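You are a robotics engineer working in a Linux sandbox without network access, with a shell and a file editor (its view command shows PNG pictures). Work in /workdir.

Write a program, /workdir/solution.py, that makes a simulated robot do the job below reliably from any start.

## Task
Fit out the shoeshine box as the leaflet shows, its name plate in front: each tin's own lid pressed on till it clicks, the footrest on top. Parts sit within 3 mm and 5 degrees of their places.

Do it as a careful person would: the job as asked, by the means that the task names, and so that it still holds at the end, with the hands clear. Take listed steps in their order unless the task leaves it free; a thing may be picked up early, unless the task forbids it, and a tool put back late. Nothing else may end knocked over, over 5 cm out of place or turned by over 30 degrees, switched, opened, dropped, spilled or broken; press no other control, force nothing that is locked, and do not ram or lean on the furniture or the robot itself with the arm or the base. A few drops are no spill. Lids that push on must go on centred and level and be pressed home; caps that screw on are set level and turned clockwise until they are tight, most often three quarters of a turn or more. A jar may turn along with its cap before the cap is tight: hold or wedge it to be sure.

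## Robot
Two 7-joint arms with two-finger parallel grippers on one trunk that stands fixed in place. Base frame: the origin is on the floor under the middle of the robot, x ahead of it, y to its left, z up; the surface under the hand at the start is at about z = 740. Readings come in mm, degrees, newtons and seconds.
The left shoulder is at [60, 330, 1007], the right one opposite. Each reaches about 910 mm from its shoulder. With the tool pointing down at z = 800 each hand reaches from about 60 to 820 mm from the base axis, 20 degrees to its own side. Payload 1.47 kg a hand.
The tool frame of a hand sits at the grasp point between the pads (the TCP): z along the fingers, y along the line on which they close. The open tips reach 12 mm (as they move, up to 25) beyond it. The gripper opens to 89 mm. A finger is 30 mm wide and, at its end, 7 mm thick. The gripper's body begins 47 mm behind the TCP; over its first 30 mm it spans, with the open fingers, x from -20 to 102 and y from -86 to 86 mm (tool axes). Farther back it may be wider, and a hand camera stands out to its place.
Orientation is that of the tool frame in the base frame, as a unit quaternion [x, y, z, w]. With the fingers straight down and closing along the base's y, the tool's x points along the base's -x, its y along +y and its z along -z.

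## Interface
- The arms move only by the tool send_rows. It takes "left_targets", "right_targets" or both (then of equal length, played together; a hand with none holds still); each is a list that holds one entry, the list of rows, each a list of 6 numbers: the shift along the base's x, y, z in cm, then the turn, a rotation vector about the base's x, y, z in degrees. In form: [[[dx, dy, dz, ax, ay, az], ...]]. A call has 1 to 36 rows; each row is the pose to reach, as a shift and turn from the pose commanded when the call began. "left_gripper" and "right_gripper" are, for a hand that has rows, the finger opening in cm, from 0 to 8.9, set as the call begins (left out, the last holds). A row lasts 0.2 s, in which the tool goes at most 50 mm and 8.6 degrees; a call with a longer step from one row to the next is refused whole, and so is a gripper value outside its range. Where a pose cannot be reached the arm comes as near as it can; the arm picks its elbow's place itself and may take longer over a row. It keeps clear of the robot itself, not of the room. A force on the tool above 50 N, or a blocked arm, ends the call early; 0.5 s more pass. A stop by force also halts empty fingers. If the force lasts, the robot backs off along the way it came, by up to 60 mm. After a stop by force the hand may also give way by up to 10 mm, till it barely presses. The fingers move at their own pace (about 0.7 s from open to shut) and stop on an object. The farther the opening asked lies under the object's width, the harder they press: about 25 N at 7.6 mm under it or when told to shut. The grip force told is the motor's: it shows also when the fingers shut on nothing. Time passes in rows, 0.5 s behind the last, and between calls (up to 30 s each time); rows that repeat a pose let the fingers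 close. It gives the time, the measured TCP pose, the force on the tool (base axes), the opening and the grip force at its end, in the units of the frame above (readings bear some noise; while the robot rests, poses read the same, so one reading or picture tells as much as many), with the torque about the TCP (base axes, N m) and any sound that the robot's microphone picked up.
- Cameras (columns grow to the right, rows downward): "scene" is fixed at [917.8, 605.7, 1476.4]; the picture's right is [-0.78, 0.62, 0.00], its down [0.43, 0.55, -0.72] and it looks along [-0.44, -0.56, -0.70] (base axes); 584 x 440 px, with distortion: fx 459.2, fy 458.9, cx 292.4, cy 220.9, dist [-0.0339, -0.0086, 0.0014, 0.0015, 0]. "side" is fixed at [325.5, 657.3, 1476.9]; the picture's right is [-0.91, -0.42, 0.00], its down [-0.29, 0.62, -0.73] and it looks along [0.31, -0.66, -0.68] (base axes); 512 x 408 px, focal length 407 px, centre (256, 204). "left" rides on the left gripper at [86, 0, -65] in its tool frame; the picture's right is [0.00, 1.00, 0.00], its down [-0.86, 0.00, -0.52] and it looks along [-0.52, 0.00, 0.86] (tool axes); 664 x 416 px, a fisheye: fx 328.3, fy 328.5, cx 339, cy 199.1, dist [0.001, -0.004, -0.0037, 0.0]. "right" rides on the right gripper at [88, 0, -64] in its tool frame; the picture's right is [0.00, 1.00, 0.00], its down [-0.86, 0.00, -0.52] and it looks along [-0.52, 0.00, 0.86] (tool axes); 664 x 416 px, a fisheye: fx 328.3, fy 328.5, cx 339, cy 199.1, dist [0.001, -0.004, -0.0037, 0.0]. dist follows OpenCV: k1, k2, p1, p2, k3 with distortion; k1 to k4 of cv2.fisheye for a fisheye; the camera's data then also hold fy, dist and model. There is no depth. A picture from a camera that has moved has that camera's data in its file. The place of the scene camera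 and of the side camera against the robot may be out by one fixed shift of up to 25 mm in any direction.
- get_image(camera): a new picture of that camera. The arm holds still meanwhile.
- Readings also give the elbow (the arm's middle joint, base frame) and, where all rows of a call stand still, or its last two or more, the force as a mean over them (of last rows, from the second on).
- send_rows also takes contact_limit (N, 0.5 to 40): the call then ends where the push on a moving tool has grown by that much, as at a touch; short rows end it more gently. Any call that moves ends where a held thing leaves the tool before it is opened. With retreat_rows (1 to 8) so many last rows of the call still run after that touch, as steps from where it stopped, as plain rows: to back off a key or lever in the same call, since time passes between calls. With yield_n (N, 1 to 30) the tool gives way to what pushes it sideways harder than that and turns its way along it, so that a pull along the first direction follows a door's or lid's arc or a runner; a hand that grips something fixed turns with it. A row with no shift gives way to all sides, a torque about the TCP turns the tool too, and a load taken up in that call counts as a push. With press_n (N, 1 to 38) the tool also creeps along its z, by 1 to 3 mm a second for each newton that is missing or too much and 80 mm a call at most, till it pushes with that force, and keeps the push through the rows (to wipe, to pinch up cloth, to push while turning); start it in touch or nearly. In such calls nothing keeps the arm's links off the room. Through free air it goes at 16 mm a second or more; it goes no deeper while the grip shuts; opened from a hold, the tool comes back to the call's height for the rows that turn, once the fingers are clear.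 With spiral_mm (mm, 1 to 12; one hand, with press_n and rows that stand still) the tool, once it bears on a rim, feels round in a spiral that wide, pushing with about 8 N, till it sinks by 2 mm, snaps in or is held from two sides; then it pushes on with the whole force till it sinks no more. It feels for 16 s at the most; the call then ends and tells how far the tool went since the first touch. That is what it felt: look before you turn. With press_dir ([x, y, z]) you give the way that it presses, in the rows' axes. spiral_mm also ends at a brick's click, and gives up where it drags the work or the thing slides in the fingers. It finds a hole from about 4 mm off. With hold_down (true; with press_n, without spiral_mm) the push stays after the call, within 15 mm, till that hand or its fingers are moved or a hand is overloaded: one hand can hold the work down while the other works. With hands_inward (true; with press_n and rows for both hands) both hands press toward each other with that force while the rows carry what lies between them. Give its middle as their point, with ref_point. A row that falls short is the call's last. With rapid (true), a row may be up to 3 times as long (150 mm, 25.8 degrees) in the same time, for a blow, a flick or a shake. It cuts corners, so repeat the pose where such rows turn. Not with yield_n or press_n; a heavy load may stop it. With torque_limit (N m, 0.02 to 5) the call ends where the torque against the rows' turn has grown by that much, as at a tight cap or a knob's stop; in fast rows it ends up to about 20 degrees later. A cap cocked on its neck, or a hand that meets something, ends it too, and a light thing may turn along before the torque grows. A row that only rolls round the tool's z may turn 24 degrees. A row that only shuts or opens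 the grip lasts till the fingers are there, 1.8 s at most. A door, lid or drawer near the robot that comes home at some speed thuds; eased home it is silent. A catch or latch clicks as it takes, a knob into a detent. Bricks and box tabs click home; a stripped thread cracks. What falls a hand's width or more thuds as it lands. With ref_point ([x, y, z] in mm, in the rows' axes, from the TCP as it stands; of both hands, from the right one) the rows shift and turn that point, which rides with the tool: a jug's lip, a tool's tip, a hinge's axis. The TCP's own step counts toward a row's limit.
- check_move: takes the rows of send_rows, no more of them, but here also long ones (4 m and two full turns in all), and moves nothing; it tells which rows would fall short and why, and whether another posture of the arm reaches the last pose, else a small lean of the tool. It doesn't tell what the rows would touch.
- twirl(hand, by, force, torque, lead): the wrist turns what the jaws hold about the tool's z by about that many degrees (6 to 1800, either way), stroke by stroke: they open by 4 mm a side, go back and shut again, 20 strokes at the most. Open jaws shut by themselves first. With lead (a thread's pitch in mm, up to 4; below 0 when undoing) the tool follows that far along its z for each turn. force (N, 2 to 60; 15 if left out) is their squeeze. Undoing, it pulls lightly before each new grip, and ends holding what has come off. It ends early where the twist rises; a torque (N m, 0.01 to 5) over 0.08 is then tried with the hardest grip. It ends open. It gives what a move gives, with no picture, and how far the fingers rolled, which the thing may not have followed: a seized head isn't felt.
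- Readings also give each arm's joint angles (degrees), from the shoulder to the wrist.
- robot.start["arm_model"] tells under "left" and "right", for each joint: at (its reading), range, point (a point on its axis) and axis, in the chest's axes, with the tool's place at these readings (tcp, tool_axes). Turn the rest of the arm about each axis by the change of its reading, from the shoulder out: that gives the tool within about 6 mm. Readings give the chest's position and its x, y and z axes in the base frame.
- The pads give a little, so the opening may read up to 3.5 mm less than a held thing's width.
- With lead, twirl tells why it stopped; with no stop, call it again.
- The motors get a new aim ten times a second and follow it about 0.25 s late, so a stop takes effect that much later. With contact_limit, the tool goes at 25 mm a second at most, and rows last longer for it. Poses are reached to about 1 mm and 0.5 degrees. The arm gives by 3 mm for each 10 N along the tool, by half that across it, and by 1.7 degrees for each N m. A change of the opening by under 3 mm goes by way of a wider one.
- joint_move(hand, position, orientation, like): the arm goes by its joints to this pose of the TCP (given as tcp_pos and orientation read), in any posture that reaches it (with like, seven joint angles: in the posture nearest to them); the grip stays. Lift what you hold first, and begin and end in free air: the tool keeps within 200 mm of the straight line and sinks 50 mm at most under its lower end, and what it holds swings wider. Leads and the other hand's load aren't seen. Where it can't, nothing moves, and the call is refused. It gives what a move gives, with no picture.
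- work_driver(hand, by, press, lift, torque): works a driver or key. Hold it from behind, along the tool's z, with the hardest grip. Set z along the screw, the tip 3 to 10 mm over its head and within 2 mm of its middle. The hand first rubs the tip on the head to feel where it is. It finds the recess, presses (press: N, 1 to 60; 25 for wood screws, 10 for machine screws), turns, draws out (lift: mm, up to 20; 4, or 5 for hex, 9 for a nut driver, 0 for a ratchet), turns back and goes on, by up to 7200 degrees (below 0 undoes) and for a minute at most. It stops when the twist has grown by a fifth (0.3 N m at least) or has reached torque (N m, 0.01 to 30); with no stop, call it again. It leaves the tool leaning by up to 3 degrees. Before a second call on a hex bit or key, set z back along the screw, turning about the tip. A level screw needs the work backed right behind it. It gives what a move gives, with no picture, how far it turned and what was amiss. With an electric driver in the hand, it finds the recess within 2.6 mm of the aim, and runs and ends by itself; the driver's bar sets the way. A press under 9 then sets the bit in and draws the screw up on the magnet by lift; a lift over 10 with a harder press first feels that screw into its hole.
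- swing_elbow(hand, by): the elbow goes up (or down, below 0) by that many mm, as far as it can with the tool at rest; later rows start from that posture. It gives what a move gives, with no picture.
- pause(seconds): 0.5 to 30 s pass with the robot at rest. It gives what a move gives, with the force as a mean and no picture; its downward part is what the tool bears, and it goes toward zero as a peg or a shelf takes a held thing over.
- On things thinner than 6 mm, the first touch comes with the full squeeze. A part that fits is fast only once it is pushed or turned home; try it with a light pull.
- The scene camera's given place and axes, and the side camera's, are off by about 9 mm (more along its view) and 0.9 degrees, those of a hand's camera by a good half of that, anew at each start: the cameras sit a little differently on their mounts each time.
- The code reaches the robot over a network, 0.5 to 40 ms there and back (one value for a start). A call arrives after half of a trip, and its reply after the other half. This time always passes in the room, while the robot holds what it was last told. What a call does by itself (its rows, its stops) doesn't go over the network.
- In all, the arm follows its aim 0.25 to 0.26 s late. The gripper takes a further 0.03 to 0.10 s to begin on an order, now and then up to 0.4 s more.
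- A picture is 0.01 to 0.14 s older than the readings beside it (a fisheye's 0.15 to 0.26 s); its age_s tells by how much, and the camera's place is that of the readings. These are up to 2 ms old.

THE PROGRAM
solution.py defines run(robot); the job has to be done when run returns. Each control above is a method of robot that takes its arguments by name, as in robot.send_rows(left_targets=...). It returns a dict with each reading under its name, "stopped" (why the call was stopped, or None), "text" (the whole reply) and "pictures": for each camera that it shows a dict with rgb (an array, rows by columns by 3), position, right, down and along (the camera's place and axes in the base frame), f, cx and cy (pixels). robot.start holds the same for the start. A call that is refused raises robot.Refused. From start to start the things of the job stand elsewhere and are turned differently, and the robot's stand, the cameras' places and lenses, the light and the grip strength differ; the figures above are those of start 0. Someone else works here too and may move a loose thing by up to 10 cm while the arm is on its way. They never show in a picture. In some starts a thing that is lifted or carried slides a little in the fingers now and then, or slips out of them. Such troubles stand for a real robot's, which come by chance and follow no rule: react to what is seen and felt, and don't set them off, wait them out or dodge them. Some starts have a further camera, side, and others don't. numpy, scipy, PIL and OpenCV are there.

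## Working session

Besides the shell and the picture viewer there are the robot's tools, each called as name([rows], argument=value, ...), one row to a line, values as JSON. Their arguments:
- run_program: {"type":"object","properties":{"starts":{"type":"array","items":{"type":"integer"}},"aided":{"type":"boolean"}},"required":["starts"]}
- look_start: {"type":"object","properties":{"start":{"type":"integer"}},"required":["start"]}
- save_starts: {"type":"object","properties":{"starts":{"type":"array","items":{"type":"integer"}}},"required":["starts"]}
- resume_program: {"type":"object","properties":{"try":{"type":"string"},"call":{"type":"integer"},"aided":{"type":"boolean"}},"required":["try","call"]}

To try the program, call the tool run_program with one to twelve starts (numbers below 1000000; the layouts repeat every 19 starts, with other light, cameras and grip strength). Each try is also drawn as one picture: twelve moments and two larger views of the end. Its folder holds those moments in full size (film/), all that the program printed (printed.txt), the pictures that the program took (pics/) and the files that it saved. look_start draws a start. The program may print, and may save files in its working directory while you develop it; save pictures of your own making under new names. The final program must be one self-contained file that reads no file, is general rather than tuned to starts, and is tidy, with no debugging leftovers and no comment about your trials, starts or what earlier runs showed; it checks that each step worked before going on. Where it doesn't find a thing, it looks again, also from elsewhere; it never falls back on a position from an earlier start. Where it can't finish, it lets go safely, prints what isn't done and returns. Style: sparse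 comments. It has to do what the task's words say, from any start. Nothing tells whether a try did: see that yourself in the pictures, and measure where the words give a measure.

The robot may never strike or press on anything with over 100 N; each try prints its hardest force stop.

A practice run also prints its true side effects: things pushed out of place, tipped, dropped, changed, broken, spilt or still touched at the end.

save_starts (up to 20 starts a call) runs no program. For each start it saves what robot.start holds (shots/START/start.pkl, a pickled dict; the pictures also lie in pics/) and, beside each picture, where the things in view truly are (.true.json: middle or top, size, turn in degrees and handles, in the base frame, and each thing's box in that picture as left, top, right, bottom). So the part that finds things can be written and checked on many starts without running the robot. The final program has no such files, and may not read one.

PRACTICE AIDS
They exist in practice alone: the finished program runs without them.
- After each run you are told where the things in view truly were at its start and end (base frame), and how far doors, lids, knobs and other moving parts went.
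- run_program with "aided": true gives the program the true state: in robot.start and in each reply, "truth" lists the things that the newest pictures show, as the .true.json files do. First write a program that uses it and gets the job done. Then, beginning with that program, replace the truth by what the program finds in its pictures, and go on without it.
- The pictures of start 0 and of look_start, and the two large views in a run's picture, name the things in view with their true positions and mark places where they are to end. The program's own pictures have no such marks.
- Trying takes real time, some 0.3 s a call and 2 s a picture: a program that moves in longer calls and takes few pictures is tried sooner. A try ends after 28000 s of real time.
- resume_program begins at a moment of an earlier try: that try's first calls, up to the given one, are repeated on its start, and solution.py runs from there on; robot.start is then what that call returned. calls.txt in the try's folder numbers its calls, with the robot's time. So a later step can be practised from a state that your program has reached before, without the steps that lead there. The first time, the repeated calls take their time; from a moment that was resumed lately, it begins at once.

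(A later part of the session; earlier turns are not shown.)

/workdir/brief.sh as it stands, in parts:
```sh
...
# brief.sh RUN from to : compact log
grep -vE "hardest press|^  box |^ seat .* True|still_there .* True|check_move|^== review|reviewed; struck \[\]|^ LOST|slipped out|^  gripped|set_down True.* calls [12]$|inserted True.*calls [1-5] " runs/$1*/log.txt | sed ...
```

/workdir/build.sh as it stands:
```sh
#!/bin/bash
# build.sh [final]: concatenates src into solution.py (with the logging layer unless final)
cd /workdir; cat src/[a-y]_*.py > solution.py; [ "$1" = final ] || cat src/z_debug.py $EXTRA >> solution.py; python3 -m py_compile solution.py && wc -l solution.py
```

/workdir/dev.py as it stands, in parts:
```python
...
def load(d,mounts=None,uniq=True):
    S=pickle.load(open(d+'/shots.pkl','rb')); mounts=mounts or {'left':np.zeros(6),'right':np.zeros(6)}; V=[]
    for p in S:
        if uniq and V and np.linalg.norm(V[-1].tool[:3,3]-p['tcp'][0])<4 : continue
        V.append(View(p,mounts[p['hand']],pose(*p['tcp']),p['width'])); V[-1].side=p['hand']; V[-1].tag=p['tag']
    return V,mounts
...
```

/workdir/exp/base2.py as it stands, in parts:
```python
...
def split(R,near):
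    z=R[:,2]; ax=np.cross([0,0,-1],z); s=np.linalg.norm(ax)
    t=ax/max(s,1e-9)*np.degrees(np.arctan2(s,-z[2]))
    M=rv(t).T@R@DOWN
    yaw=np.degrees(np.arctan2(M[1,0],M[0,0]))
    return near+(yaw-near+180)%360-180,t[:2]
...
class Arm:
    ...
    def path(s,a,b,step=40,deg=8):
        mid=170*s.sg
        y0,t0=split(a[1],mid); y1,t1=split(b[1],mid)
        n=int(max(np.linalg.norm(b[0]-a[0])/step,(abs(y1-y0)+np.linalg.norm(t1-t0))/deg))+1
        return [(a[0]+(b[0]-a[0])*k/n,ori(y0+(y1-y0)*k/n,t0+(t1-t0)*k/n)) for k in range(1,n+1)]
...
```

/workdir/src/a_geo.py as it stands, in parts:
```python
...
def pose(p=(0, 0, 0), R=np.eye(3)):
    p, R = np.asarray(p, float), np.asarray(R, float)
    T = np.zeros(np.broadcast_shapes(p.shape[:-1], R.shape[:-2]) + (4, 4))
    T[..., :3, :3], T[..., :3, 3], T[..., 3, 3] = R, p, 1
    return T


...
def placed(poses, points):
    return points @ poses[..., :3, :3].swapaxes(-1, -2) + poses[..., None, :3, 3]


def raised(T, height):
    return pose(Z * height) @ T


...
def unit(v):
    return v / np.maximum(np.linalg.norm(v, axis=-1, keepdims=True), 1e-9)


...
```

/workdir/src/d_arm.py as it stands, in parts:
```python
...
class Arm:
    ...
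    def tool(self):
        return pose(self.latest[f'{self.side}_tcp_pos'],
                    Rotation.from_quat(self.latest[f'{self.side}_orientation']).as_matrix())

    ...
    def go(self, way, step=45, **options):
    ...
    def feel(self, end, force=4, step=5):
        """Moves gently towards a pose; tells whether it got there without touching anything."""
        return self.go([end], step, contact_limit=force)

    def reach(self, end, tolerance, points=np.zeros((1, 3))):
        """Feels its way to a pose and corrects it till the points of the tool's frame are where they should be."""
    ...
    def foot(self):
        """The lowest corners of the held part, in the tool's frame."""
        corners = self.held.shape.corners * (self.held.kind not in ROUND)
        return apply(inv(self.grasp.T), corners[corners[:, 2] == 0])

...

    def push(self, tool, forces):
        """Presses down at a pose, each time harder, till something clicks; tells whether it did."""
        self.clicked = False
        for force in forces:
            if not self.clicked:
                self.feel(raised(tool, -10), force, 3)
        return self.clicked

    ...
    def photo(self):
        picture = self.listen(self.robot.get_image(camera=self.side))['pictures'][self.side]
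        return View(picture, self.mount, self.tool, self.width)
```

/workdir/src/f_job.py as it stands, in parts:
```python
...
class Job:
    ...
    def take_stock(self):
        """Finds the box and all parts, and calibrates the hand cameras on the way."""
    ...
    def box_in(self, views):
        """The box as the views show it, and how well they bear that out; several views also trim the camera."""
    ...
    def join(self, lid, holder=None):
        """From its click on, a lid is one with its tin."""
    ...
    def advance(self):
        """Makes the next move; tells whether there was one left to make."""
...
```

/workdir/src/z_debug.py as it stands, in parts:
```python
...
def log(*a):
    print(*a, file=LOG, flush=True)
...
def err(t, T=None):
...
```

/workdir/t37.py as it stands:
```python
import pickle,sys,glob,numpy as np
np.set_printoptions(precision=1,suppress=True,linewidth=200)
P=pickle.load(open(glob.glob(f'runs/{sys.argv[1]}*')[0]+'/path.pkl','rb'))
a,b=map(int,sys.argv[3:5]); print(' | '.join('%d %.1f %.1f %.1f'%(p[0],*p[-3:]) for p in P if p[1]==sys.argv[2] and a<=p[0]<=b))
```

```bash
cd /workdir && python3 - <<'E'
import glob,re,collections
D=collections.defaultdict(list)
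for d in sorted(glob.glob('runs/01[6-9]_*')+glob.glob('runs/02*_*')):
    try: L=open(d+'/log.txt').read().split('\n')
    except: continue
    k=None
    for l in L:
        m=re.match(r'== (.*?)( ASIDE)? pic',l)
        if m: k=m[1]
        m=re.match(r'  inserted (\w+) .*calls (\d+) from',l)
        if m: D[k].append(int(m[2])*(1 if m[1]=='True' else -1))
for k,v in D.items(): print(k,len(v),sorted(collections.Counter(v).items()))
E
for s in 87 91; do grep -B6 -E "inserted.*calls [0-9][0-9] " runs/026_start$s/log.txt | cut -c1-170 | grep -E "==|plan|hold|box|inserted"; done; python3 t37.py 026_start87 left 581 620 | sed -E 's/\| [0-9]+ [-0-9. ]+\| [0-9]+ /| /g' | cut -c1-900;  python3 t37.py 026_start87 right 581 620 | cut -c1-1000
```

```text
long divider 36 [(-64, 1), (3, 30), (5, 4), (9, 1)]
short divider 85 [(-66, 1), (-64, 11), (3, 56), (5, 12), (7, 1), (9, 1), (11, 1), (15, 1), (25, 1)]
post 67 [(-64, 4), (3, 37), (5, 9), (7, 4), (9, 1), (11, 2), (13, 1), (15, 1), (17, 1), (19, 1), (25, 2), (37, 1), (43, 2), (47, 1)]
footrest 30 [(3, 30)]
== post pic 151 call 560 t 2576
 plan left cost 2.8 w 40 gap 7.0 at [ 0.  23.7 94. ] tilt 30>60 az -90 wrist [251.  57. -41.  32.] [119.  67. 133.  70.] goal
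  hold prior err [0.1 1.5 0.1] tilt 0.3/3 yaw -0.3 pic 155
  box 1 views 0.75 moved [ 0.4 -1.8] err [ 1.3 -0.8  0. ] tilt 0.0/0 yaw -0.4
  inserted True [-0.4  0.5  4. ] calls 37 from call 581
== post pic 146 call 547 t 2546
 plan left cost 2.5 w 40 gap 7.0 at [  0.   23.7 114. ] tilt 30>60 az 90 wrist [31. 38. 55. 28.] [157.  60. -46.  78.] goal
  hold prior err [ 0.1 -1.9 -0.7] tilt 0.3/2 yaw -1.7 pic 150
  box 1 views 0.68 moved [ 0.1 -1.9] err [ 0.1 -1.6  0. ] tilt 0.0/0 yaw -0.1
  inserted True [ 0.8 -2.4 -0.5] calls 25 from call 571
581 663.3 97.7 899.5 | 662.9 97.7 894.2 | 662.6 98.6 894.6 | 662.8 98.9 895.2 | 661.3 97.3 895.2 | 661.5 96.5 894.2 | 661.9 97.8 894.8 | 662.2 99.5 895.2 | 662.9 97.7 894.8 | 663.2 94.7 894.0 | 662.8 100.5 895.4 | 665.2 97.1 897.8 | 662.7 96.3 899.6 | 663.4 93.7 900.0 | 662.8 101.1 898.8 | 663.1 100.8 868.8 | 662.9 101.5 869.6 | 663.4 100.8 873.6 | 662.4 98.0 854.9 | 662.0 97.8 854.8 | 620 661.7 137.3 877.6
581 380.0 -449.7 1020.1 | 582 379.9 -449.7 1020.2 | 583 379.9 -449.7 1020.2 | 584 379.9 -449.7 1020.2 | 585 380.0 -449.7 1020.1 | 586 379.9 -449.7 1020.2 | 587 380.0 -449.7 1020.1 | 588 379.9 -449.7 1020.2 | 589 380.0 -449.7 1020.1 | 590 379.9 -449.7 1020.2 | 591 379.9 -449.7 1020.1 | 592 380.0 -449.7 1020.2 | 593 380.0 -449.7 1020.1 | 594 379.9 -449.7 1020.2 | 595 379.9 -449.8 1020.1 | 596 379.9 -449.7 1020.1 | 597 379.9 -449.7 1020.2 | 598 379.9 -449.7 1020.2 | 599 379.9 -449.7 1020.2 | 600 379.9 -449.7 1020.2 | 601 379.9 -449.7 1020.2 | 602 379.9 -449.7 1020.2 | 603 380.0 -449.7 1020.1 | 604 379.9 -449.7 1020.2 | 605 379.9 -449.8 1020.1 | 606 379.9 -449.7 1020.1 | 607 379.9 -449.7 1020.2 | 608 379.9 -449.7 1020.2 | 609 379.9 -449.7 1020.2 | 610 380.0 -449.7 1020.1 | 611 380.0 -449.8 1020.1 | 612 379.9 -449.8 1020.1 | 613 380.0 -449.7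 1020.1 | 614 380.0 -449.7 1020.1 | 615 380.0 -449.7 1020.2 | 616 380.0 -449.7 1020.2 | 617 379.9 -449.7 1020.1 | 618 379.9 -449.7 1020.2 | 619 379.9 -4
```

```bash
cd /workdir && cat > exp/posts.py <<'E'

# ======== experiment: map the socket's mouth
_insert = Arm.insert
def insert(self, tool, entry):
    if self.held.kind != 'post': return _insert(self, tool, entry)
    job = STATE['job']; part = self.held
    for dx, dy in [(0, y) for y in (0, 1, -1, 1.5, -1.5, 2, -2, 2.5, -2.5, 3, -3)] + [(x, 0) for x in (1, -1, 1.5, -1.5, 2, -2)]:
        aim = pose((dx, dy, 0)) @ tool
        self.reach(raised(aim, entry + 4), 0.5, self.foot())
        s = 'aim %4.1f %4.1f' % (dx, dy)
        for force in (3, 8, 8, 12):
            ok = self.feel(raised(aim, entry - 8), force, 1.2)
            d = placed(self.tool - tool, self.foot()).mean(0)
            s += ' | %dN %4.1f %4.1f %4.1f' % (force, *d[:2], d[2] - entry)
            if ok: s += ' IN'; break
        self.go([raised(self.tool, entry + 5 - (self.tool - tool)[2, 3])], 3)
        self.photo()
        u = min([u for u in TRUTH if 'post' in u['name']], key=lambda u: np.linalg.norm(part.centre - u['centre']))
        b = [u for u in TRUTH if 'box' in u['name']][0]
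        log('MAP', s, err(part), b['centre'][:2])
    return _insert(self, tool, entry)
Arm.insert = insert
def do(self):
    self.take_stock()
    self.fitted = {t for t in self.seats if t.kind != 'post'}; self.reviewed = {'post', 'end'}; self.review = lambda: setattr(self, 'shaken', False)
    while self.advance(): pass
Job.do = do
E
EXTRA=exp/posts.py ./build.sh
```

```text
2132 solution.py
```

run_program(starts=[94,87], aided=true)

```text
start 94: the program ran to its end; ended at 656 s after 450 calls; force stops 0; side effects: none; picture: runs/027_start94/film.png
truly, at the start (base frame, mm): long divider middle [751.0, -117.0, 769.0], turned -90.0 degrees; short divider middle [731.0, 218.0, 769.0], turned -90.0 degrees; footrest post middle [374.0, -93.0, 746.0], turned -2.0 degrees; short divider middle [731.0, -452.0, 769.0], turned -90.0 degrees; footrest post middle [441.0, -473.0, 755.0], turned -109.0 degrees; footrest middle [471.0, -117.0, 757.0], turned -90.0 degrees; small black polish tin middle [501.0, 268.0, 759.0], turned -90.0 degrees; small tan polish tin middle [501.0, 186.0, 759.0], turned -90.0 degrees; small oxblood polish tin middle [501.0, 104.0, 759.0], turned -90.0 degrees; wax dauber middle [520.0, 415.0, 757.0], turned -145.0 degrees; shoe white bottle middle [652.0, 392.0, 757.0], turned 178.0 degrees; small buffing brush middle [389.0, -314.0, 761.0], turned 110.0 degrees; small black polish lid middle [501.0, -420.0, 754.0], turned -90.0 degrees; small tan polish lid middle [513.0, -343.0, 754.0], turned -170.0 degrees; small oxblood polish lid middle [491.0, -545.0, 754.0], turned 113.0 degrees; shoeshine box middle [616.0, -117.0, 774.0], turned -90.0 degrees
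truly, at the end (base frame, mm): long divider middle [751.0, -117.0, 769.0], turned -90.0 degrees; short divider middle [731.0, 218.0, 769.0], turned -90.0 degrees; footrest post middle [616.0, 33.0, 834.0], turned 180.0 degrees; short divider middle [731.0, -452.0, 769.0], turned -90.0 degrees; footrest post middle [615.0, -261.0, 834.0], turned 180.0 degrees; footrest middle [471.0, -117.0, 757.0], turned -90.0 degrees; small black polish tin middle [501.0, 268.0, 759.0], turned -90.0 degrees; small tan polish tin middle [501.0, 186.0, 759.0], turned -90.0 degrees; small oxblood polish tin middle [501.0, 104.0, 759.0], turned -90.0 degrees; wax dauber middle [520.0, 415.0, 757.0], turned -145.0 degrees; shoe white bottle middle [652.0, 392.0, 757.0], turned 178.0 degrees; small buffing brush middle [389.0, -314.0, 761.0], turned 110.0 degrees; small black polish lid middle [501.0, -420.0, 754.0], turned -90.0 degrees; small tan polish lid middle [513.0, -343.0, 754.0], turned -170.0 degrees; small oxblood polish lid middle [491.0, -545.0, 754.0], turned 113.0 degrees
The box is fitted out.

start 87: the program ran to its end; ended at 1959 s after 1523 calls; force stops 0; side effects: none; picture: runs/027_start87/film.png
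truly, at the start (base frame, mm): long divider middle [801.0, -67.0, 769.0], turned -90.0 degrees; short divider middle [781.0, 268.0, 769.0], turned -90.0 degrees; footrest post middle [403.0, 76.0, 746.0], turned 134.0 degrees; short divider middle [781.0, -402.0, 769.0], turned -90.0 degrees; footrest post middle [463.0, -472.0, 752.0], turned -145.0 degrees; footrest middle [521.0, -67.0, 757.0], turned -90.0 degrees; small black polish tin middle [558.0, 403.0, 755.0], turned -85.0 degrees; small tan polish tin middle [570.0, 247.0, 759.0], turned 23.0 degrees; small oxblood polish tin middle [551.0, 154.0, 759.0], turned -90.0 degrees; wax dauber middle [707.0, 218.0, 783.0], turned -150.0 degrees; shoe white bottle middle [423.0, 363.0, 757.0], turned -90.0 degrees; small buffing brush middle [636.0, -386.0, 770.0], turned -65.0 degrees; small black polish lid middle [551.0, -370.0, 754.0], turned -90.0 degrees; small tan polish lid middle [551.0, -288.0, 754.0], turned -90.0 degrees; small oxblood polish lid middle [541.0, -465.0, 754.0], turned 47.0 degrees; shoeshine box middle [666.0, -67.0, 774.0], turned -90.0 degrees
truly, at the end (base frame, mm): long divider middle [802.0, -67.0, 769.0], turned -90.0 degrees; short divider middle [781.0, 268.0, 769.0], turned -90.0 degrees; footrest post middle [403.0, 76.0, 746.0], turned 134.0 degrees; short divider middle [782.0, -402.0, 769.0], turned -90.0 degrees; footrest post middle [666.0, -219.0, 834.0], turned 180.0 degrees; footrest middle [522.0, -67.0, 757.0], turned -90.0 degrees; small black polish tin middle [558.0, 406.0, 755.0], turned -84.0 degrees; small tan polish tin middle [570.0, 247.0, 759.0], turned 23.0 degrees; small oxblood polish tin middle [551.0, 154.0, 759.0], turned -90.0 degrees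; wax dauber middle [707.0, 218.0, 783.0], turned -150.0 degrees; shoe white bottle middle [423.0, 363.0, 757.0], turned -90.0 degrees; small buffing brush middle [637.0, -386.0, 770.0], turned -65.0 degrees; small black polish lid middle [552.0, -370.0, 754.0], turned -90.0 degrees; small tan polish lid middle [552.0, -288.0, 754.0], turned -90.0 degrees; small oxblood polish lid middle [542.0, -465.0, 754.0], turned 47.0 degrees
the post does not go into its place
the post does not go into its place
the post does not go into its place
the post does not go into its place
the post does not go into its place
the post slipped out of the fingers
the post slipped out of the fingers
Stopped: the post will not go into its place
Not done: post, post
```

```bash
cd /workdir && grep -E "MAP|plan|inserted" runs/027_start94/log.txt | sed -E 's/ wrist .*//; s/ +/ /g; s/MAP aim//; s/tilt [0-9.]+\//t/; s/ \| /|/g; s/\.0,/,/; s/err //' | cut -c1-170; echo; grep -E "MAP|plan|inserted|TROUBLE" runs/027_start87/log.txt | sed -E 's/ wrist .*//; s/ +/ /g; s/MAP aim//; s/tilt [0-9.]+\//t/; s/ \| /|/g; s/\.0,/,/; s/err //' | cut -c1-170 | head -40
```

```text
 plan right cost 3.7 w 40 gap 7.0 at [ 0. 22.5 93.7] tilt 15>75 az -90
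 0.0 0.0|3N -0.1 -0.0 0.2|8N -0.1 0.0 0.1|8N 0.1 -0.1 0.1|12N 0.4 0.2 0.1 [-0.3 -1.4 0. ] t2 yaw -0.1 [616, -117.0]
 0.0 1.0|3N 0.8 1.4 -0.1|8N 1.0 0.9 -0.1|8N 0.4 1.1 0.0|12N 0.5 1.2 -0.1 [ 0.3 -1.6 0.3] t3 yaw 0.1 [616, -117.0]
 0.0 -1.0|3N 0.6 -1.3 -0.1|8N 0.6 -1.4 -0.1|8N 0.6 -1.4 -0.2|12N 0.5 -1.4 -0.2 [-0.2 -1.2 0.1] t3 yaw -0.4 [616, -117.0]
 0.0 1.5|3N 0.6 1.8 0.0|8N 0.6 1.8 -0.0|8N 0.8 1.9 0.0|12N 0.7 1.6 0.0 [-0.1 -1.6 0.1] t2 yaw 0.1 [616, -117.0]
 0.0 -1.5|3N -0.0 -1.0 -0.1|8N -0.0 -1.4 -0.1|8N 0.3 -1.3 -0.2|12N 0.3 -1.1 -0.1 [ 0.1 -1.4 0.5] t2 yaw 0.0 [616, -117.0]
 0.0 2.0|3N 0.1 2.1 0.2|8N 0.1 2.0 0.3|8N 0.3 1.8 0.1|12N 0.4 2.0 -0.0 [ 0.6 -2. -0.3] t3 yaw 0.2 [616, -117.0]
 0.0 -2.0|3N 0.8 -1.3 -0.3|8N 1.0 -1.2 -0.3|8N 0.2 -1.1 -0.2|12N 0.1 -1.4 -0.3 [-0.1 -1.9 -0.4] t3 yaw -0.0 [616, -117.0]
 0.0 2.5|3N 0.2 1.8 -0.3|8N 0.3 1.8 -0.3|8N 0.2 1.9 -0.3|12N 0.6 2.1 -0.4 [ 0.2 -2. -0.1] t3 yaw -0.4 [616, -117.0]
 0.0 -2.5|3N -0.0 -4.0 -1.9|8N 0.2 -3.5 -7.8 IN [ 0.4 -1. 0.2] t2 yaw 0.2 [616, -115.0]
 0.0 3.0|3N 0.1 3.0 0.2|8N 0.5 2.5 0.0|8N 0.4 2.5 0.1|12N 0.5 2.5 0.0 [-0.4 -1.3 0.2] t2 yaw 0.1 [616, -115.0]
 0.0 -3.0|3N 0.5 -2.6 -7.5 IN [-0.2 -1.3 -0.3] t2 yaw 0.1 [616, -115.0]
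 1.0 0.0|3N 0.9 0.2 -0.3|8N 1.1 0.0 -0.3|8N 1.1 0.1 -0.3|12N 0.1 -1.0 -0.7 [-0.3 -1.5 -0.3] t2 yaw -0.1 [616, -115.0]
 -1.0 0.0|3N -1.3 0.3 -0.2|8N -1.2 0.3 -0.2|8N -1.1 0.3 -0.2|12N -0.6 0.3 -0.2 [-0.2 -1.2 0.1] t2 yaw 0.1 [616, -115.0]
 1.5 0.0|3N 1.2 0.1 -0.1|8N 1.4 0.1 -0.2|8N 1.6 -0.2 -0.1|12N 0.9 -1.8 -8.0 IN [ 0.5 -1. -0. ] t2 yaw -0.0 [616, -114.0]
 -1.5 0.0|3N -2.0 0.1 0.2|8N -1.9 -0.1 -0.3|8N -1.1 -1.2 -8.3 IN [-0.3 -1.7 -0.2] t2 yaw 0.0 [615, -114.0]
 2.0 0.0|3N 2.3 0.1 0.2|8N 2.3 0.0 0.1|8N 2.4 -0.2 0.1|12N 2.3 -0.5 0.1 [ 0.2 -1.2 -0.1] t2 yaw 0.0 [615, -114.0]
 -2.0 0.0|3N -1.4 0.2 -0.9|8N -1.7 -0.9 -8.3 IN [ 0.4 -1.2 0.1] t2 yaw -0.0 [615, -114.0]
 inserted True [-1.4 0.8 -0.1] calls 35 from call 219
 plan right cost 2.4 w 40 gap 7.0 at [ 0. 23.7 94. ] tilt 30>60 az -90
 0.0 0.0|3N -0.0 0.3 -0.3|8N 0.4 0.4 -0.3|8N 0.3 0.3 -0.3|12N 0.4 0.5 -0.5 IN [-0.6 -0.8 -0.4] t3 yaw 0.4 [615, -114.0]
 0.0 1.0|3N -0.0 0.7 -0.3|8N 0.2 0.6 -0.3|8N 0.5 1.1 -0.3|12N 0.8 1.7 -0.3 IN [-0.2 -1.5 -0.1] t2 yaw 0.0 [615, -114.0]
 0.0 -1.0|3N -0.3 -0.9 -0.3|8N -0.2 -0.7 -0.3|8N -0.0 -0.9 -0.3|12N 0.6 -1.3 -0.6 IN [-0.2 -1.4 -0.5] t2 yaw -0.3 [615, -114.0]
 0.0 1.5|3N -0.4 2.1 -0.0|8N 0.1 2.1 -0.1|8N -0.3 2.0 -0.2|12N -0.8 1.1 -0.2 [ 0.2 -1.3 0.3] t2 yaw -0.1 [615, -114.0]
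 0.0 -1.5|3N 0.1 -1.4 -0.4|8N 0.5 -1.8 -0.5|8N 0.6 -1.7 -0.5|12N 0.4 -1.3 -0.6 IN [ 0. -0.9 -0.5] t2 yaw -0.4 [615, -114.0]
 0.0 2.0|3N 0.7 1.6 -0.1|8N 0.2 2.6 -0.3|8N -0.2 2.3 -0.4|12N -0.1 2.3 -0.2 IN [ 0.2 -1.1 -0.1] t1 yaw -0.2 [615, -114.0]
 0.0 -2.0|3N -0.1 -3.4 -2.0|8N 0.0 -2.0 -2.4|8N -0.9 -2.4 -8.2 IN [-0.1 -0.2 0.1] t0 yaw -0.3 [615, -114.0]
 0.0 2.5|3N 0.2 3.7 -0.2|8N 0.6 3.6 -0.3|8N -0.1 2.8 0.0|12N 0.0 2.8 -0.2 IN [-0.2 -1.2 -0.1] t1 yaw -0.4 [615, -114.0]
 0.0 -2.5|3N 0.0 -1.9 -2.5|8N 0.0 -1.8 -7.3 IN [-0.3 -0.9 -0.1] t1 yaw -0.0 [615, -114.0]
 0.0 3.0|3N -0.0 3.2 -0.0|8N 0.1 3.4 -0.1|8N 0.3 3.2 -0.0|12N -0.1 2.8 -0.2 IN [ 0.2 -0.1 -0.1] t1 yaw -0.1 [615, -114.0]
 0.0 -3.0|3N 0.2 -2.2 -7.8 IN [-0. -0.9 0.1] t1 yaw -0.3 [615, -114.0]
 1.0 0.0|3N 0.9 -0.2 -0.2|8N 1.1 0.1 -0.4|8N 1.4 0.1 -0.4|12N 1.4 1.0 -0.5 IN [ 0. -0.4 -0.4] t1 yaw -0.4 [615, -114.0]
 -1.0 0.0|3N -0.7 -0.8 -1.8|8N -0.6 -0.5 -8.0 IN [ 0.6 0.1 -0.3] t0 yaw -0.1 [615, -114.0]
 1.5 0.0|3N 1.7 0.4 -0.2|8N 1.8 0.3 -0.2|8N 1.8 0.1 -0.2|12N 2.8 0.9 -0.6 IN [-0.3 0.2 -0.5] t1 yaw 0.0 [615, -114.0]
 -1.5 0.0|3N -1.5 -0.2 -8.8 IN [ 0.2 -0.6 -0.6] t1 yaw 0.4 [615, -114.0]
 2.0 0.0|3N 2.6 -0.5 -0.3|8N 2.4 -0.2 -0.3|8N 2.7 -0.1 -0.2|12N 2.4 1.0 -0.4 IN [-0.3 -0.4 -0.4] t1 yaw -0.2 [615, -114.0]
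 -2.0 0.0|3N -1.7 0.6 -7.5 IN [-0.2 -0.4 -0.2] t1 yaw -0.2 [615, -114.0]
 inserted True [ 0.1 0.1 -0.4] calls 3 from call 436

 plan right cost 3.1 w 40 gap 7.0 at [ 0. 23. 81.3] tilt 49>45 az -90
 0.0 0.0|3N -0.1 0.8 -8.3 IN [0.1 0.5 0.2] t0 yaw 0.0 [666, -67.0]
 0.0 1.0|3N -0.8 0.1 -8.4 IN [0.2 0. 0. ] t0 yaw 0.0 [666, -67.0]
 0.0 -1.0|3N 0.4 -0.6 -0.9|8N -0.9 -0.1 -8.7 IN [ 0.2 0.6 -0.4] t1 yaw -0.3 [666, -68.0]
 0.0 1.5|3N -0.0 0.2 -1.3|8N -0.0 0.5 -1.6|8N 0.5 0.7 -1.3|12N 0.6 0.8 -1.4 IN [-0.2 -0.3 -0.5] t1 yaw 0.2 [666, -68.0]
 0.0 -1.5|3N -0.7 -2.1 0.0|8N -0.8 -1.9 0.0|8N -0.7 -2.5 -0.0|12N -0.3 -2.7 -0.0 [-0.3 -0.3 -0.1] t0 yaw 0.0 [666, -68.0]
 0.0 2.0|3N 0.5 1.4 -1.5|8N -0.6 0.7 -7.5 IN [0.4 0.2 0.2] t1 yaw 0.0 [666, -66.0]
 0.0 -2.0|3N 0.1 -2.1 0.1|8N 0.1 -2.2 0.1|8N 0.2 -2.4 0.1|12N 0.6 -2.6 0.0 [-0.6 0.6 -0.1] t1 yaw -0.3 [666, -66.0]
 0.0 2.5|3N 0.1 2.5 -2.2|8N 0.4 2.3 -7.7 IN [-0.2 -0.2 0.5] t1 yaw -0.1 [666, -66.0]
 0.0 -2.5|3N -0.2 -2.4 -0.1|8N 0.5 -2.4 -0.2|8N 0.5 -2.6 0.1|12N 0.8 -2.7 0.0 [ 0.3 0.5 -0.2] t1 yaw -0.3 [666, -66.0]
 0.0 3.0|3N 0.6 2.6 -1.7|8N -0.4 2.8 -7.4 IN [-0.2 0.3 -0.2] t1 yaw 0.3 [666, -66.0]
 0.0 -3.0|3N 0.2 -3.0 -0.0|8N -0.0 -3.3 -0.0|8N -0.2 -3.0 0.1|12N 0.5 -3.0 0.1 [ 0.3 -0.2 -0.2] t1 yaw 0.1 [666, -66.0]
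 1.0 0.0|3N 0.5 1.7 -1.8|8N 0.5 1.8 -1.8|8N 1.3 1.4 -1.8|12N 1.7 0.8 -1.7 IN [-0.6 -0.1 0.4] t1 yaw -0.1 [667, -66.0]
 -1.0 0.0|3N -0.3 0.9 -1.7|8N -0.3 0.8 -1.8 IN [ 0.2 0.6 -0.5] t0 yaw 0.2 [666, -66.0]
 1.5 0.0|3N 0.8 0.0 -1.4|8N 0.5 0.2 -1.7|8N 0.6 0.6 -2.1|12N 1.0 0.6 -8.3 IN [-0.4 0.6 -0.2] t0 yaw 0.0 [667, -67.0]
 -1.5 0.0|3N -1.6 0.2 -0.1|8N -0.6 0.1 -0.8|8N -1.8 0.1 -8.1 IN [0.1 0.5 0.5] t0 yaw 0.2 [665, -67.0]
 2.0 0.0|3N 3.1 0.1 0.0|8N 2.7 0.3 0.1|8N 2.2 -1.4 0.1|12N 3.0 -0.9 -0.0 [-0.3 0.4 -0.3] t0 yaw -0.1 [665, -67.0]
 -2.0 0.0|3N -1.7 -0.0 -8.7 IN [-0.6 0.6 -0.1] t0 yaw 0.0 [665, -67.0]
 inserted False [ 0.9 -5.7 43.9] calls 64 from call 206
 TROUBLE the post does not go into its place call 271 pic 43
 plan right cost 2.5 w 40 gap 7.0 at [ 0. 23.7 94. ] tilt 30>60 az -90
 0.0 0.0|3N 0.1 -0.6 -0.2|8N 0.1 -0.8 -0.2|8N 0.3 -0.5 -0.2|12N 0.6 -0.3 -0.1 [0.3 0.1 0.2] t0 yaw 0.0 [665, -67.0]
 0.0 1.0|3N 1.1 0.3 -0.2|8N 0.6 0.2 -0.1|8N 0.9 0.3 -0.1|12N 0.1 0.3 -0.1 [-0.4 -0. 0.5] t0 yaw -0.2 [665, -67.0]
 0.0 -1.0|3N 0.1 -0.9 -0.1|8N -1.4 -0.8 -1.2|8N -1.0 -0.6 -1.4|12N -0.4 -0.8 -1.7 [-0. -0.2 0.4] t0 yaw -0.2 [665, -67.0]
 0.0 1.5|3N 0.3 1.6 -0.6|8N -0.1 1.3 -1.0|8N 0.2 1.1 -1.1|12N 0.5 1.0 -1.0 [ 0.3 -0.2 -0.5] t0 yaw 0.0 [666, -67.0]
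 0.0 -1.5|3N 0.2 -0.8 -1.4|8N 0.0 -0.4 -1.5|8N -0.0 -0.5 -8.4 IN [-0.1 -0.3 0. ] t1 yaw -0.2 [666, -67.0]
 0.0 2.0|3N -0.1 2.1 -0.2|8N 0.0 2.1 -0.1|8N -0.3 2.4 -0.1|12N -0.0 2.4 -0.3 IN [ 0.2 -0.3 -0.2] t0 yaw 0.2 [666, -67.0]
 0.0 -2.0|3N -0.3 -0.9 -8.1 IN [0.3 0.1 0.4] t0 yaw -0.1 [666, -67.0]
 0.0 2.5|3N -0.5 2.1 -0.3|8N 0.7 2.5 -0.2|8N 0.5 2.6 -0.1|12N 0.6 2.0 -0.2 [ 0.2 0.2 -0. ] t0 yaw -0.3 [666, -67.0]
 0.0 -2.5|3N 0.0 -3.4 -0.1|8N 0.0 -3.2 -0.1|8N 0.3 -3.2 -0.1|12N 0.0 -3.2 0.0 [ 0.3 -0.4 -0.3] t1 yaw -0.4 [666, -67.0]
 0.0 3.0|3N 0.4 3.4 -0.2|8N 0.6 3.4 -0.2|8N 0.5 3.5 -0.2|12N 0.6 1.8 -0.0 [-0.4 0.2 -0.6] t0 yaw 0.2 [666, -67.0]
 0.0 -3.0|3N -0.4 -2.7 -0.2|8N -0.3 -1.2 -6.7 IN [-0.4 -0.1 -0.5] t0 yaw -0.2 [666, -68.0]
 1.0 0.0|3N 0.8 -0.8 -1.2|8N 1.1 -0.5 -1.4|8N 1.6 -0.2 -1.3|12N 1.9 -0.0 -1.2 IN [ 0. -0.5 -0.1] t0 yaw -0.1 [666, -68.0]
 -1.0 0.0|3N -0.1 -0.6 -1.9|8N -0.5 -0.8 -8.0 IN [-0.4 0.4 -0.3] t0 yaw 0.4 [665, -68.0]
 1.5 0.0|3N 1.2 -1.3 -0.1|8N 0.9 -0.9 -0.1|8N 1.9 -0.4 -0.0|12N 2.1 0.3 -0.3 [-0.6 0.5 -0.4] t0 yaw 0.2 [665, -68.0]
 -1.5 0.0|3N -1.5 -0.7 -8.1 IN [ 0.5 -0.5 -0.3] t0 yaw -0.1 [665, -68.0]
 2.0 0.0|3N 2.5 0.3 -0.2|8N 2.0 0.4 -0.1|8N 1.4 0.5 -0.2|12N 1.6 0.1 -0.1 [0.2 0.5 0.3] t0 yaw 0.3 [665, -68.0]
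 -2.0 0.0|3N -2.2 -0.1 -7.8 IN [-0.3 -0. 0.4] t0 yaw -0.1 [665, -67.0]
 inserted False [-1.6 5.1 44.2] calls 64 from call 448
 TROUBLE the post does not go into its place call 513 pic 66
```

```bash
cd /workdir && cat > t37.py <<'E'
import pickle,sys,glob,numpy as np
P=pickle.load(open(glob.glob(f'runs/{sys.argv[1]}*')[0]+'/path.pkl','rb'))
a,b,st=map(int,sys.argv[3:6]); o=np.array(eval(sys.argv[6]))
print(' | '.join('%.1f %.1f %.1f'%tuple(p[-3:]-o) for p in P if p[1]==sys.argv[2] and a<=p[0]<=b and (p[0]-a)%st==0))
E
python3 - <<'E'
import pickle
P=pickle.load(open('/workdir/runs/027_start87/path.pkl','rb'))
print([(p[0],p[-3:]) for p in P if p[1]=='right' and p[0] in (270,512)])
E
python3 t37.py 027_start87 right 206 240 1 "(0,0,0)"; grep -E "MAP|plan|inserted|TROUBLE" runs/027_start87/log.txt | grep -vE "MAP" | cut -c1-120 | head -30
```

```text
[(270, (667.2, -243.2, 882.2)), (512, (664.7, -232.5, 894.9))]
665.6 -237.3 879.1 | 666.8 -237.5 882.7 | 666.2 -238.5 880.0 | 667.0 -236.5 883.0 | 666.7 -235.5 880.3 | 666.7 -237.0 883.0 | 666.6 -237.2 880.4 | 666.0 -240.1 882.4 | 666.6 -239.8 880.3 | 664.5 -237.6 882.0 | 664.8 -237.8 878.6 | 666.1 -237.0 881.9 | 665.9 -236.7 879.7 | 665.4 -239.2 881.5 | 665.2 -238.1 879.1 | 667.7 -237.8 881.6 | 667.8 -237.4 880.5 | 665.9 -234.1 883.9 | 666.8 -234.5 880.1 | 666.5 -240.9 882.2 | 666.4 -241.1 880.1 | 665.3 -235.2 883.5 | 665.7 -236.2 879.4 | 664.6 -233.5 882.2 | 665.0 -233.8 880.1 | 665.1 -239.7 882.7 | 665.0 -240.1 880.3 | 666.2 -234.7 883.3 | 666.3 -234.9 880.1 | 666.6 -236.2 882.9 | 667.3 -236.0 880.2 | 667.5 -239.1 882.8 | 667.4 -239.2 880.5 | 666.5 -233.4 882.4
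 plan right cost 3.1 w 40 gap 7.0 at [ 0.  23.  81.3] tilt 49>45 az -90 wrist [416.  35. 132.  87.] [113.  65.  52.  50.
  inserted False [ 0.9 -5.7 43.9] calls 64 from call 206
 TROUBLE the post does not go into its place call 271 pic 43
 plan right cost 2.5 w 40 gap 7.0 at [ 0.  23.7 94. ] tilt 30>60 az -90 wrist [ 384.   43. -116.   46.] [105.  76.  45. 
  inserted False [-1.6  5.1 44.2] calls 64 from call 448
 TROUBLE the post does not go into its place call 513 pic 66
 plan right cost 2.5 w 40 gap 7.0 at [ 0.  23.7 94. ] tilt 30>60 az -90 wrist [ 384.   43. -116.   46.] [105.  76.  45. 
  inserted False [ 1.9 -2.3 42.6] calls 64 from call 691
 TROUBLE the post does not go into its place call 756 pic 89
 plan right cost 2.5 w 40 gap 7.0 at [ 0.  23.7 94. ] tilt 30>60 az -90 wrist [ 385.   44. -117.   46.] [105.  76.  45. 
  inserted False [ 1.9 -0.5 44.2] calls 64 from call 946
 TROUBLE the post does not go into its place call 1011 pic 112
 plan right cost 2.5 w 40 gap 7.0 at [ 0.  23.7 94. ] tilt 30>60 az -90 wrist [ 383.   43. -117.   46.] [105.  76.  45. 
  inserted False [ 0.6 -8.1 44. ] calls 64 from call 1190
 TROUBLE the post does not go into its place call 1255 pic 135
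 plan right cost 2.5 w 40 gap 7.0 at [ 0.  23.7 94. ] tilt 30>60 az -90 wrist [ 383.   43. -116.   46.] [105.  76.  45. 
 TROUBLE the post slipped out of the fingers call 1288 pic 140
 plan right cost 5.4 w 40 gap 3.0 at [ 0.  26.2 94. ] tilt 32>60 az 90 wrist [351.  44.  37.  49.] [ 104.   76. -135.   
 TROUBLE the post slipped out of the fingers call 1312 pic 147
 plan right cost 2.9 w 40 gap 7.0 at [ 0.  23.7 74. ] tilt 31>60 az 90 wrist [156.  66.  26.  24.] [ 104.   75. -137.   
  inserted True [-0.  -4.1  0.1] calls 25 from call 1494
```

```bash
cd /workdir && python3 - <<'E'
s=open('src/d_arm.py').read(); i=s.index('    def insert(self'); j=s.index('    def push(self')
old=s[i:j]
open('exp/old_insert.txt','w').write(old)
new='''    def insert(self, tool, entry):
        """Lowers the held part into its slots; where it catches, tries the likeliest spot not tried yet."""
        spots = np.moveaxis(np.mgrid[-8:8.1:0.25, -8:8.1:0.25], 0, -1)
        closing = unit(tool[:2, 1])
        odds = np.exp(-0.5 * (spots @ closing / 0.9) ** 2) / (1 + (spots @ (closing[::-1] * (1, -1)) / 1.5) ** 2)
        aim, level, rim = tool, entry, entry
        for _ in range(32):
            entered = self.feel(raised(aim, level - 6), 3, 1.2)
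            # The chamfer of a socket leads a post in, given a firmer push.
            chamfer = self.held.kind == 'post' and (self.tool - tool)[2, 3] < rim - 0.8
            for _ in range(2 * (entered or chamfer)):
                self.feel(raised(aim, -8), 8, 3)
            rest, misses = (self.tool - tool)[2, 3], placed(self.tool - tool, self.foot())[:, :2]
            if rest < 7.5:
                return rest > -5
            near = np.exp(-0.5 * np.sum((spots - misses.mean(0)) ** 2, -1))
            if rest < level - 6:
                odds, rim = near, rest
            elif chamfer:
                odds *= 0.1 + np.sqrt(near)
            odds *= 1 - 0.8 * (abs(spots[..., None, :] - misses).max((-1, -2)) < 0.9)
            level, rim = min(level, rest), max(rim, rest)
            aim = pose((*spots.reshape(-1, 2)[gaussian_filter(odds, 2).argmax()], 0)) @ tool
            clear = 3 + (rim if chamfer else rest)
            self.go([raised(self.tool, clear - rest), raised(aim, clear)], 3)
        return False

'''
open('src/d_arm.py','w').write(s[:i]+new+s[j:])
import textwrap
open('exp/posts2.py','w').write('''

# ======== experiment: old and new insertion from random offsets
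'''+textwrap.dedent(old).replace('def insert','def old_insert')+'''
_insert = Arm.insert; RNG = np.random.default_rng(5)
def insert(self, tool, entry):
    if self.held.kind != 'post' or STATE.get(self.held): return _insert(self, tool, entry)
    job = STATE['job']; part = self.held; STATE[part] = 1
    for trial in range(12):
        self.reach(raised(tool, entry + 7), 0.6, self.foot())
        view = self.photo(); box, support = job.box_in([view])
        d = RNG.normal(size=2) * (0.6, 2.0)
        aim = pose((*d, 0)) @ tool
        self.reach(raised(aim, entry + 7), 0.6, self.foot())
        c = STATE['calls']; old = trial % 4 == 3
        ok = (old_insert if old else _insert)(self, aim, entry)
        log('TRIAL', 'old' if old else 'new', d, ok, STATE['calls'] - c, (self.tool - tool)[:3, 3], err(part, raised(part.T, entry + 7 - (self.tool - tool)[2, 3]))[-16:])
        if ok: tool = pose((self.tool - tool)[:3, 3] * (1, 1, 0)) @ tool
        self.feel(raised(self.tool, entry + 7 - (self.tool - tool)[2, 3]), 15, 4)
    return _insert(self, tool, entry)
Arm.insert = insert
def do(self):
    self.take_stock()
    self.fitted = {t for t in self.seats if t.kind != 'post'}; self.reviewed = {'post', 'end'}; self.review = lambda: setattr(self, 'shaken', False)
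    while self.advance(): pass
Job.do = do
''')
E
EXTRA=exp/posts2.py ./build.sh
```

```text
2158 solution.py
```

run_program(starts=[94,87], aided=true)

```text
start 94: the program ran to its end; ended at 1693 s after 1060 calls; force stops 0; side effects: none; picture: runs/028_start94/film.png
truly, at the start (base frame, mm): long divider middle [751.0, -117.0, 769.0], turned -90.0 degrees; short divider middle [731.0, 218.0, 769.0], turned -90.0 degrees; footrest post middle [374.0, -93.0, 746.0], turned -2.0 degrees; short divider middle [731.0, -452.0, 769.0], turned -90.0 degrees; footrest post middle [441.0, -473.0, 755.0], turned -109.0 degrees; footrest middle [471.0, -117.0, 757.0], turned -90.0 degrees; small black polish tin middle [501.0, 268.0, 759.0], turned -90.0 degrees; small tan polish tin middle [501.0, 186.0, 759.0], turned -90.0 degrees; small oxblood polish tin middle [501.0, 104.0, 759.0], turned -90.0 degrees; wax dauber middle [520.0, 415.0, 757.0], turned -145.0 degrees; shoe white bottle middle [652.0, 392.0, 757.0], turned 178.0 degrees; small buffing brush middle [389.0, -314.0, 761.0], turned 110.0 degrees; small black polish lid middle [501.0, -420.0, 754.0], turned -90.0 degrees; small tan polish lid middle [513.0, -343.0, 754.0], turned -170.0 degrees; small oxblood polish lid middle [491.0, -545.0, 754.0], turned 113.0 degrees; shoeshine box middle [616.0, -117.0, 774.0], turned -90.0 degrees
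truly, at the end (base frame, mm): long divider middle [751.0, -117.0, 769.0], turned -90.0 degrees; short divider middle [731.0, 218.0, 769.0], turned -90.0 degrees; footrest post middle [615.0, -57.0, 783.0], turned -179.0 degrees; short divider middle [731.0, -452.0, 769.0], turned -90.0 degrees; footrest post middle [616.0, -264.0, 834.0], turned 1.0 degrees; footrest middle [471.0, -117.0, 757.0], turned -90.0 degrees; small black polish tin middle [501.0, 268.0, 759.0], turned -90.0 degrees; small tan polish tin middle [501.0, 186.0, 759.0], turned -90.0 degrees; small oxblood polish tin middle [501.0, 104.0, 759.0], turned -90.0 degrees; wax dauber middle [520.0, 415.0, 757.0], turned -145.0 degrees; shoe white bottle middle [652.0, 392.0, 757.0], turned 178.0 degrees; small buffing brush middle [389.0, -314.0, 761.0], turned 110.0 degrees; small black polish lid middle [502.0, -419.0, 754.0], turned -91.0 degrees; small tan polish lid middle [513.0, -343.0, 754.0], turned -170.0 degrees; small oxblood polish lid middle [491.0, -545.0, 754.0], turned 113.0 degrees
the post slipped out of the fingers
the post slipped out of the fingers
the post does not go into its place
Stopped: the post will not go into its place
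Not done: post

start 87: the program ran to its end; ended at 1404 s after 903 calls; force stops 0; side effects: none; picture: runs/028_start87/film.png
truly, at the start (base frame, mm): long divider middle [801.0, -67.0, 769.0], turned -90.0 degrees; short divider middle [781.0, 268.0, 769.0], turned -90.0 degrees; footrest post middle [403.0, 76.0, 746.0], turned 134.0 degrees; short divider middle [781.0, -402.0, 769.0], turned -90.0 degrees; footrest post middle [463.0, -472.0, 752.0], turned -145.0 degrees; footrest middle [521.0, -67.0, 757.0], turned -90.0 degrees; small black polish tin middle [558.0, 403.0, 755.0], turned -85.0 degrees; small tan polish tin middle [570.0, 247.0, 759.0], turned 23.0 degrees; small oxblood polish tin middle [551.0, 154.0, 759.0], turned -90.0 degrees; wax dauber middle [707.0, 218.0, 783.0], turned -150.0 degrees; shoe white bottle middle [423.0, 363.0, 757.0], turned -90.0 degrees; small buffing brush middle [636.0, -386.0, 770.0], turned -65.0 degrees; small black polish lid middle [551.0, -370.0, 754.0], turned -90.0 degrees; small tan polish lid middle [551.0, -288.0, 754.0], turned -90.0 degrees; small oxblood polish lid middle [541.0, -465.0, 754.0], turned 47.0 degrees; shoeshine box middle [666.0, -67.0, 774.0], turned -90.0 degrees
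truly, at the end (base frame, mm): long divider middle [801.0, -67.0, 769.0], turned -90.0 degrees; short divider middle [781.0, 268.0, 769.0], turned -90.0 degrees; footrest post middle [663.0, 80.0, 834.0], turned 0.0 degrees; short divider middle [781.0, -402.0, 769.0], turned -90.0 degrees; footrest post middle [665.0, -216.0, 834.0], turned -180.0 degrees; footrest middle [521.0, -67.0, 757.0], turned -90.0 degrees; small black polish tin middle [558.0, 405.0, 755.0], turned -85.0 degrees; small tan polish tin middle [570.0, 247.0, 759.0], turned 23.0 degrees; small oxblood polish tin middle [551.0, 154.0, 759.0], turned -90.0 degrees; wax dauber middle [707.0, 218.0, 783.0], turned -150.0 degrees; shoe white bottle middle [423.0, 363.0, 757.0], turned -90.0 degrees; small buffing brush middle [636.0, -386.0, 770.0], turned -65.0 degrees; small black polish lid middle [551.0, -369.0, 754.0], turned -90.0 degrees; small tan polish lid middle [558.0, -283.0, 754.0], turned -92.0 degrees; small oxblood polish lid middle [541.0, -465.0, 754.0], turned 47.0 degrees
the post slipped out of the fingers
the post does not go into its place
The box is fitted out.
```

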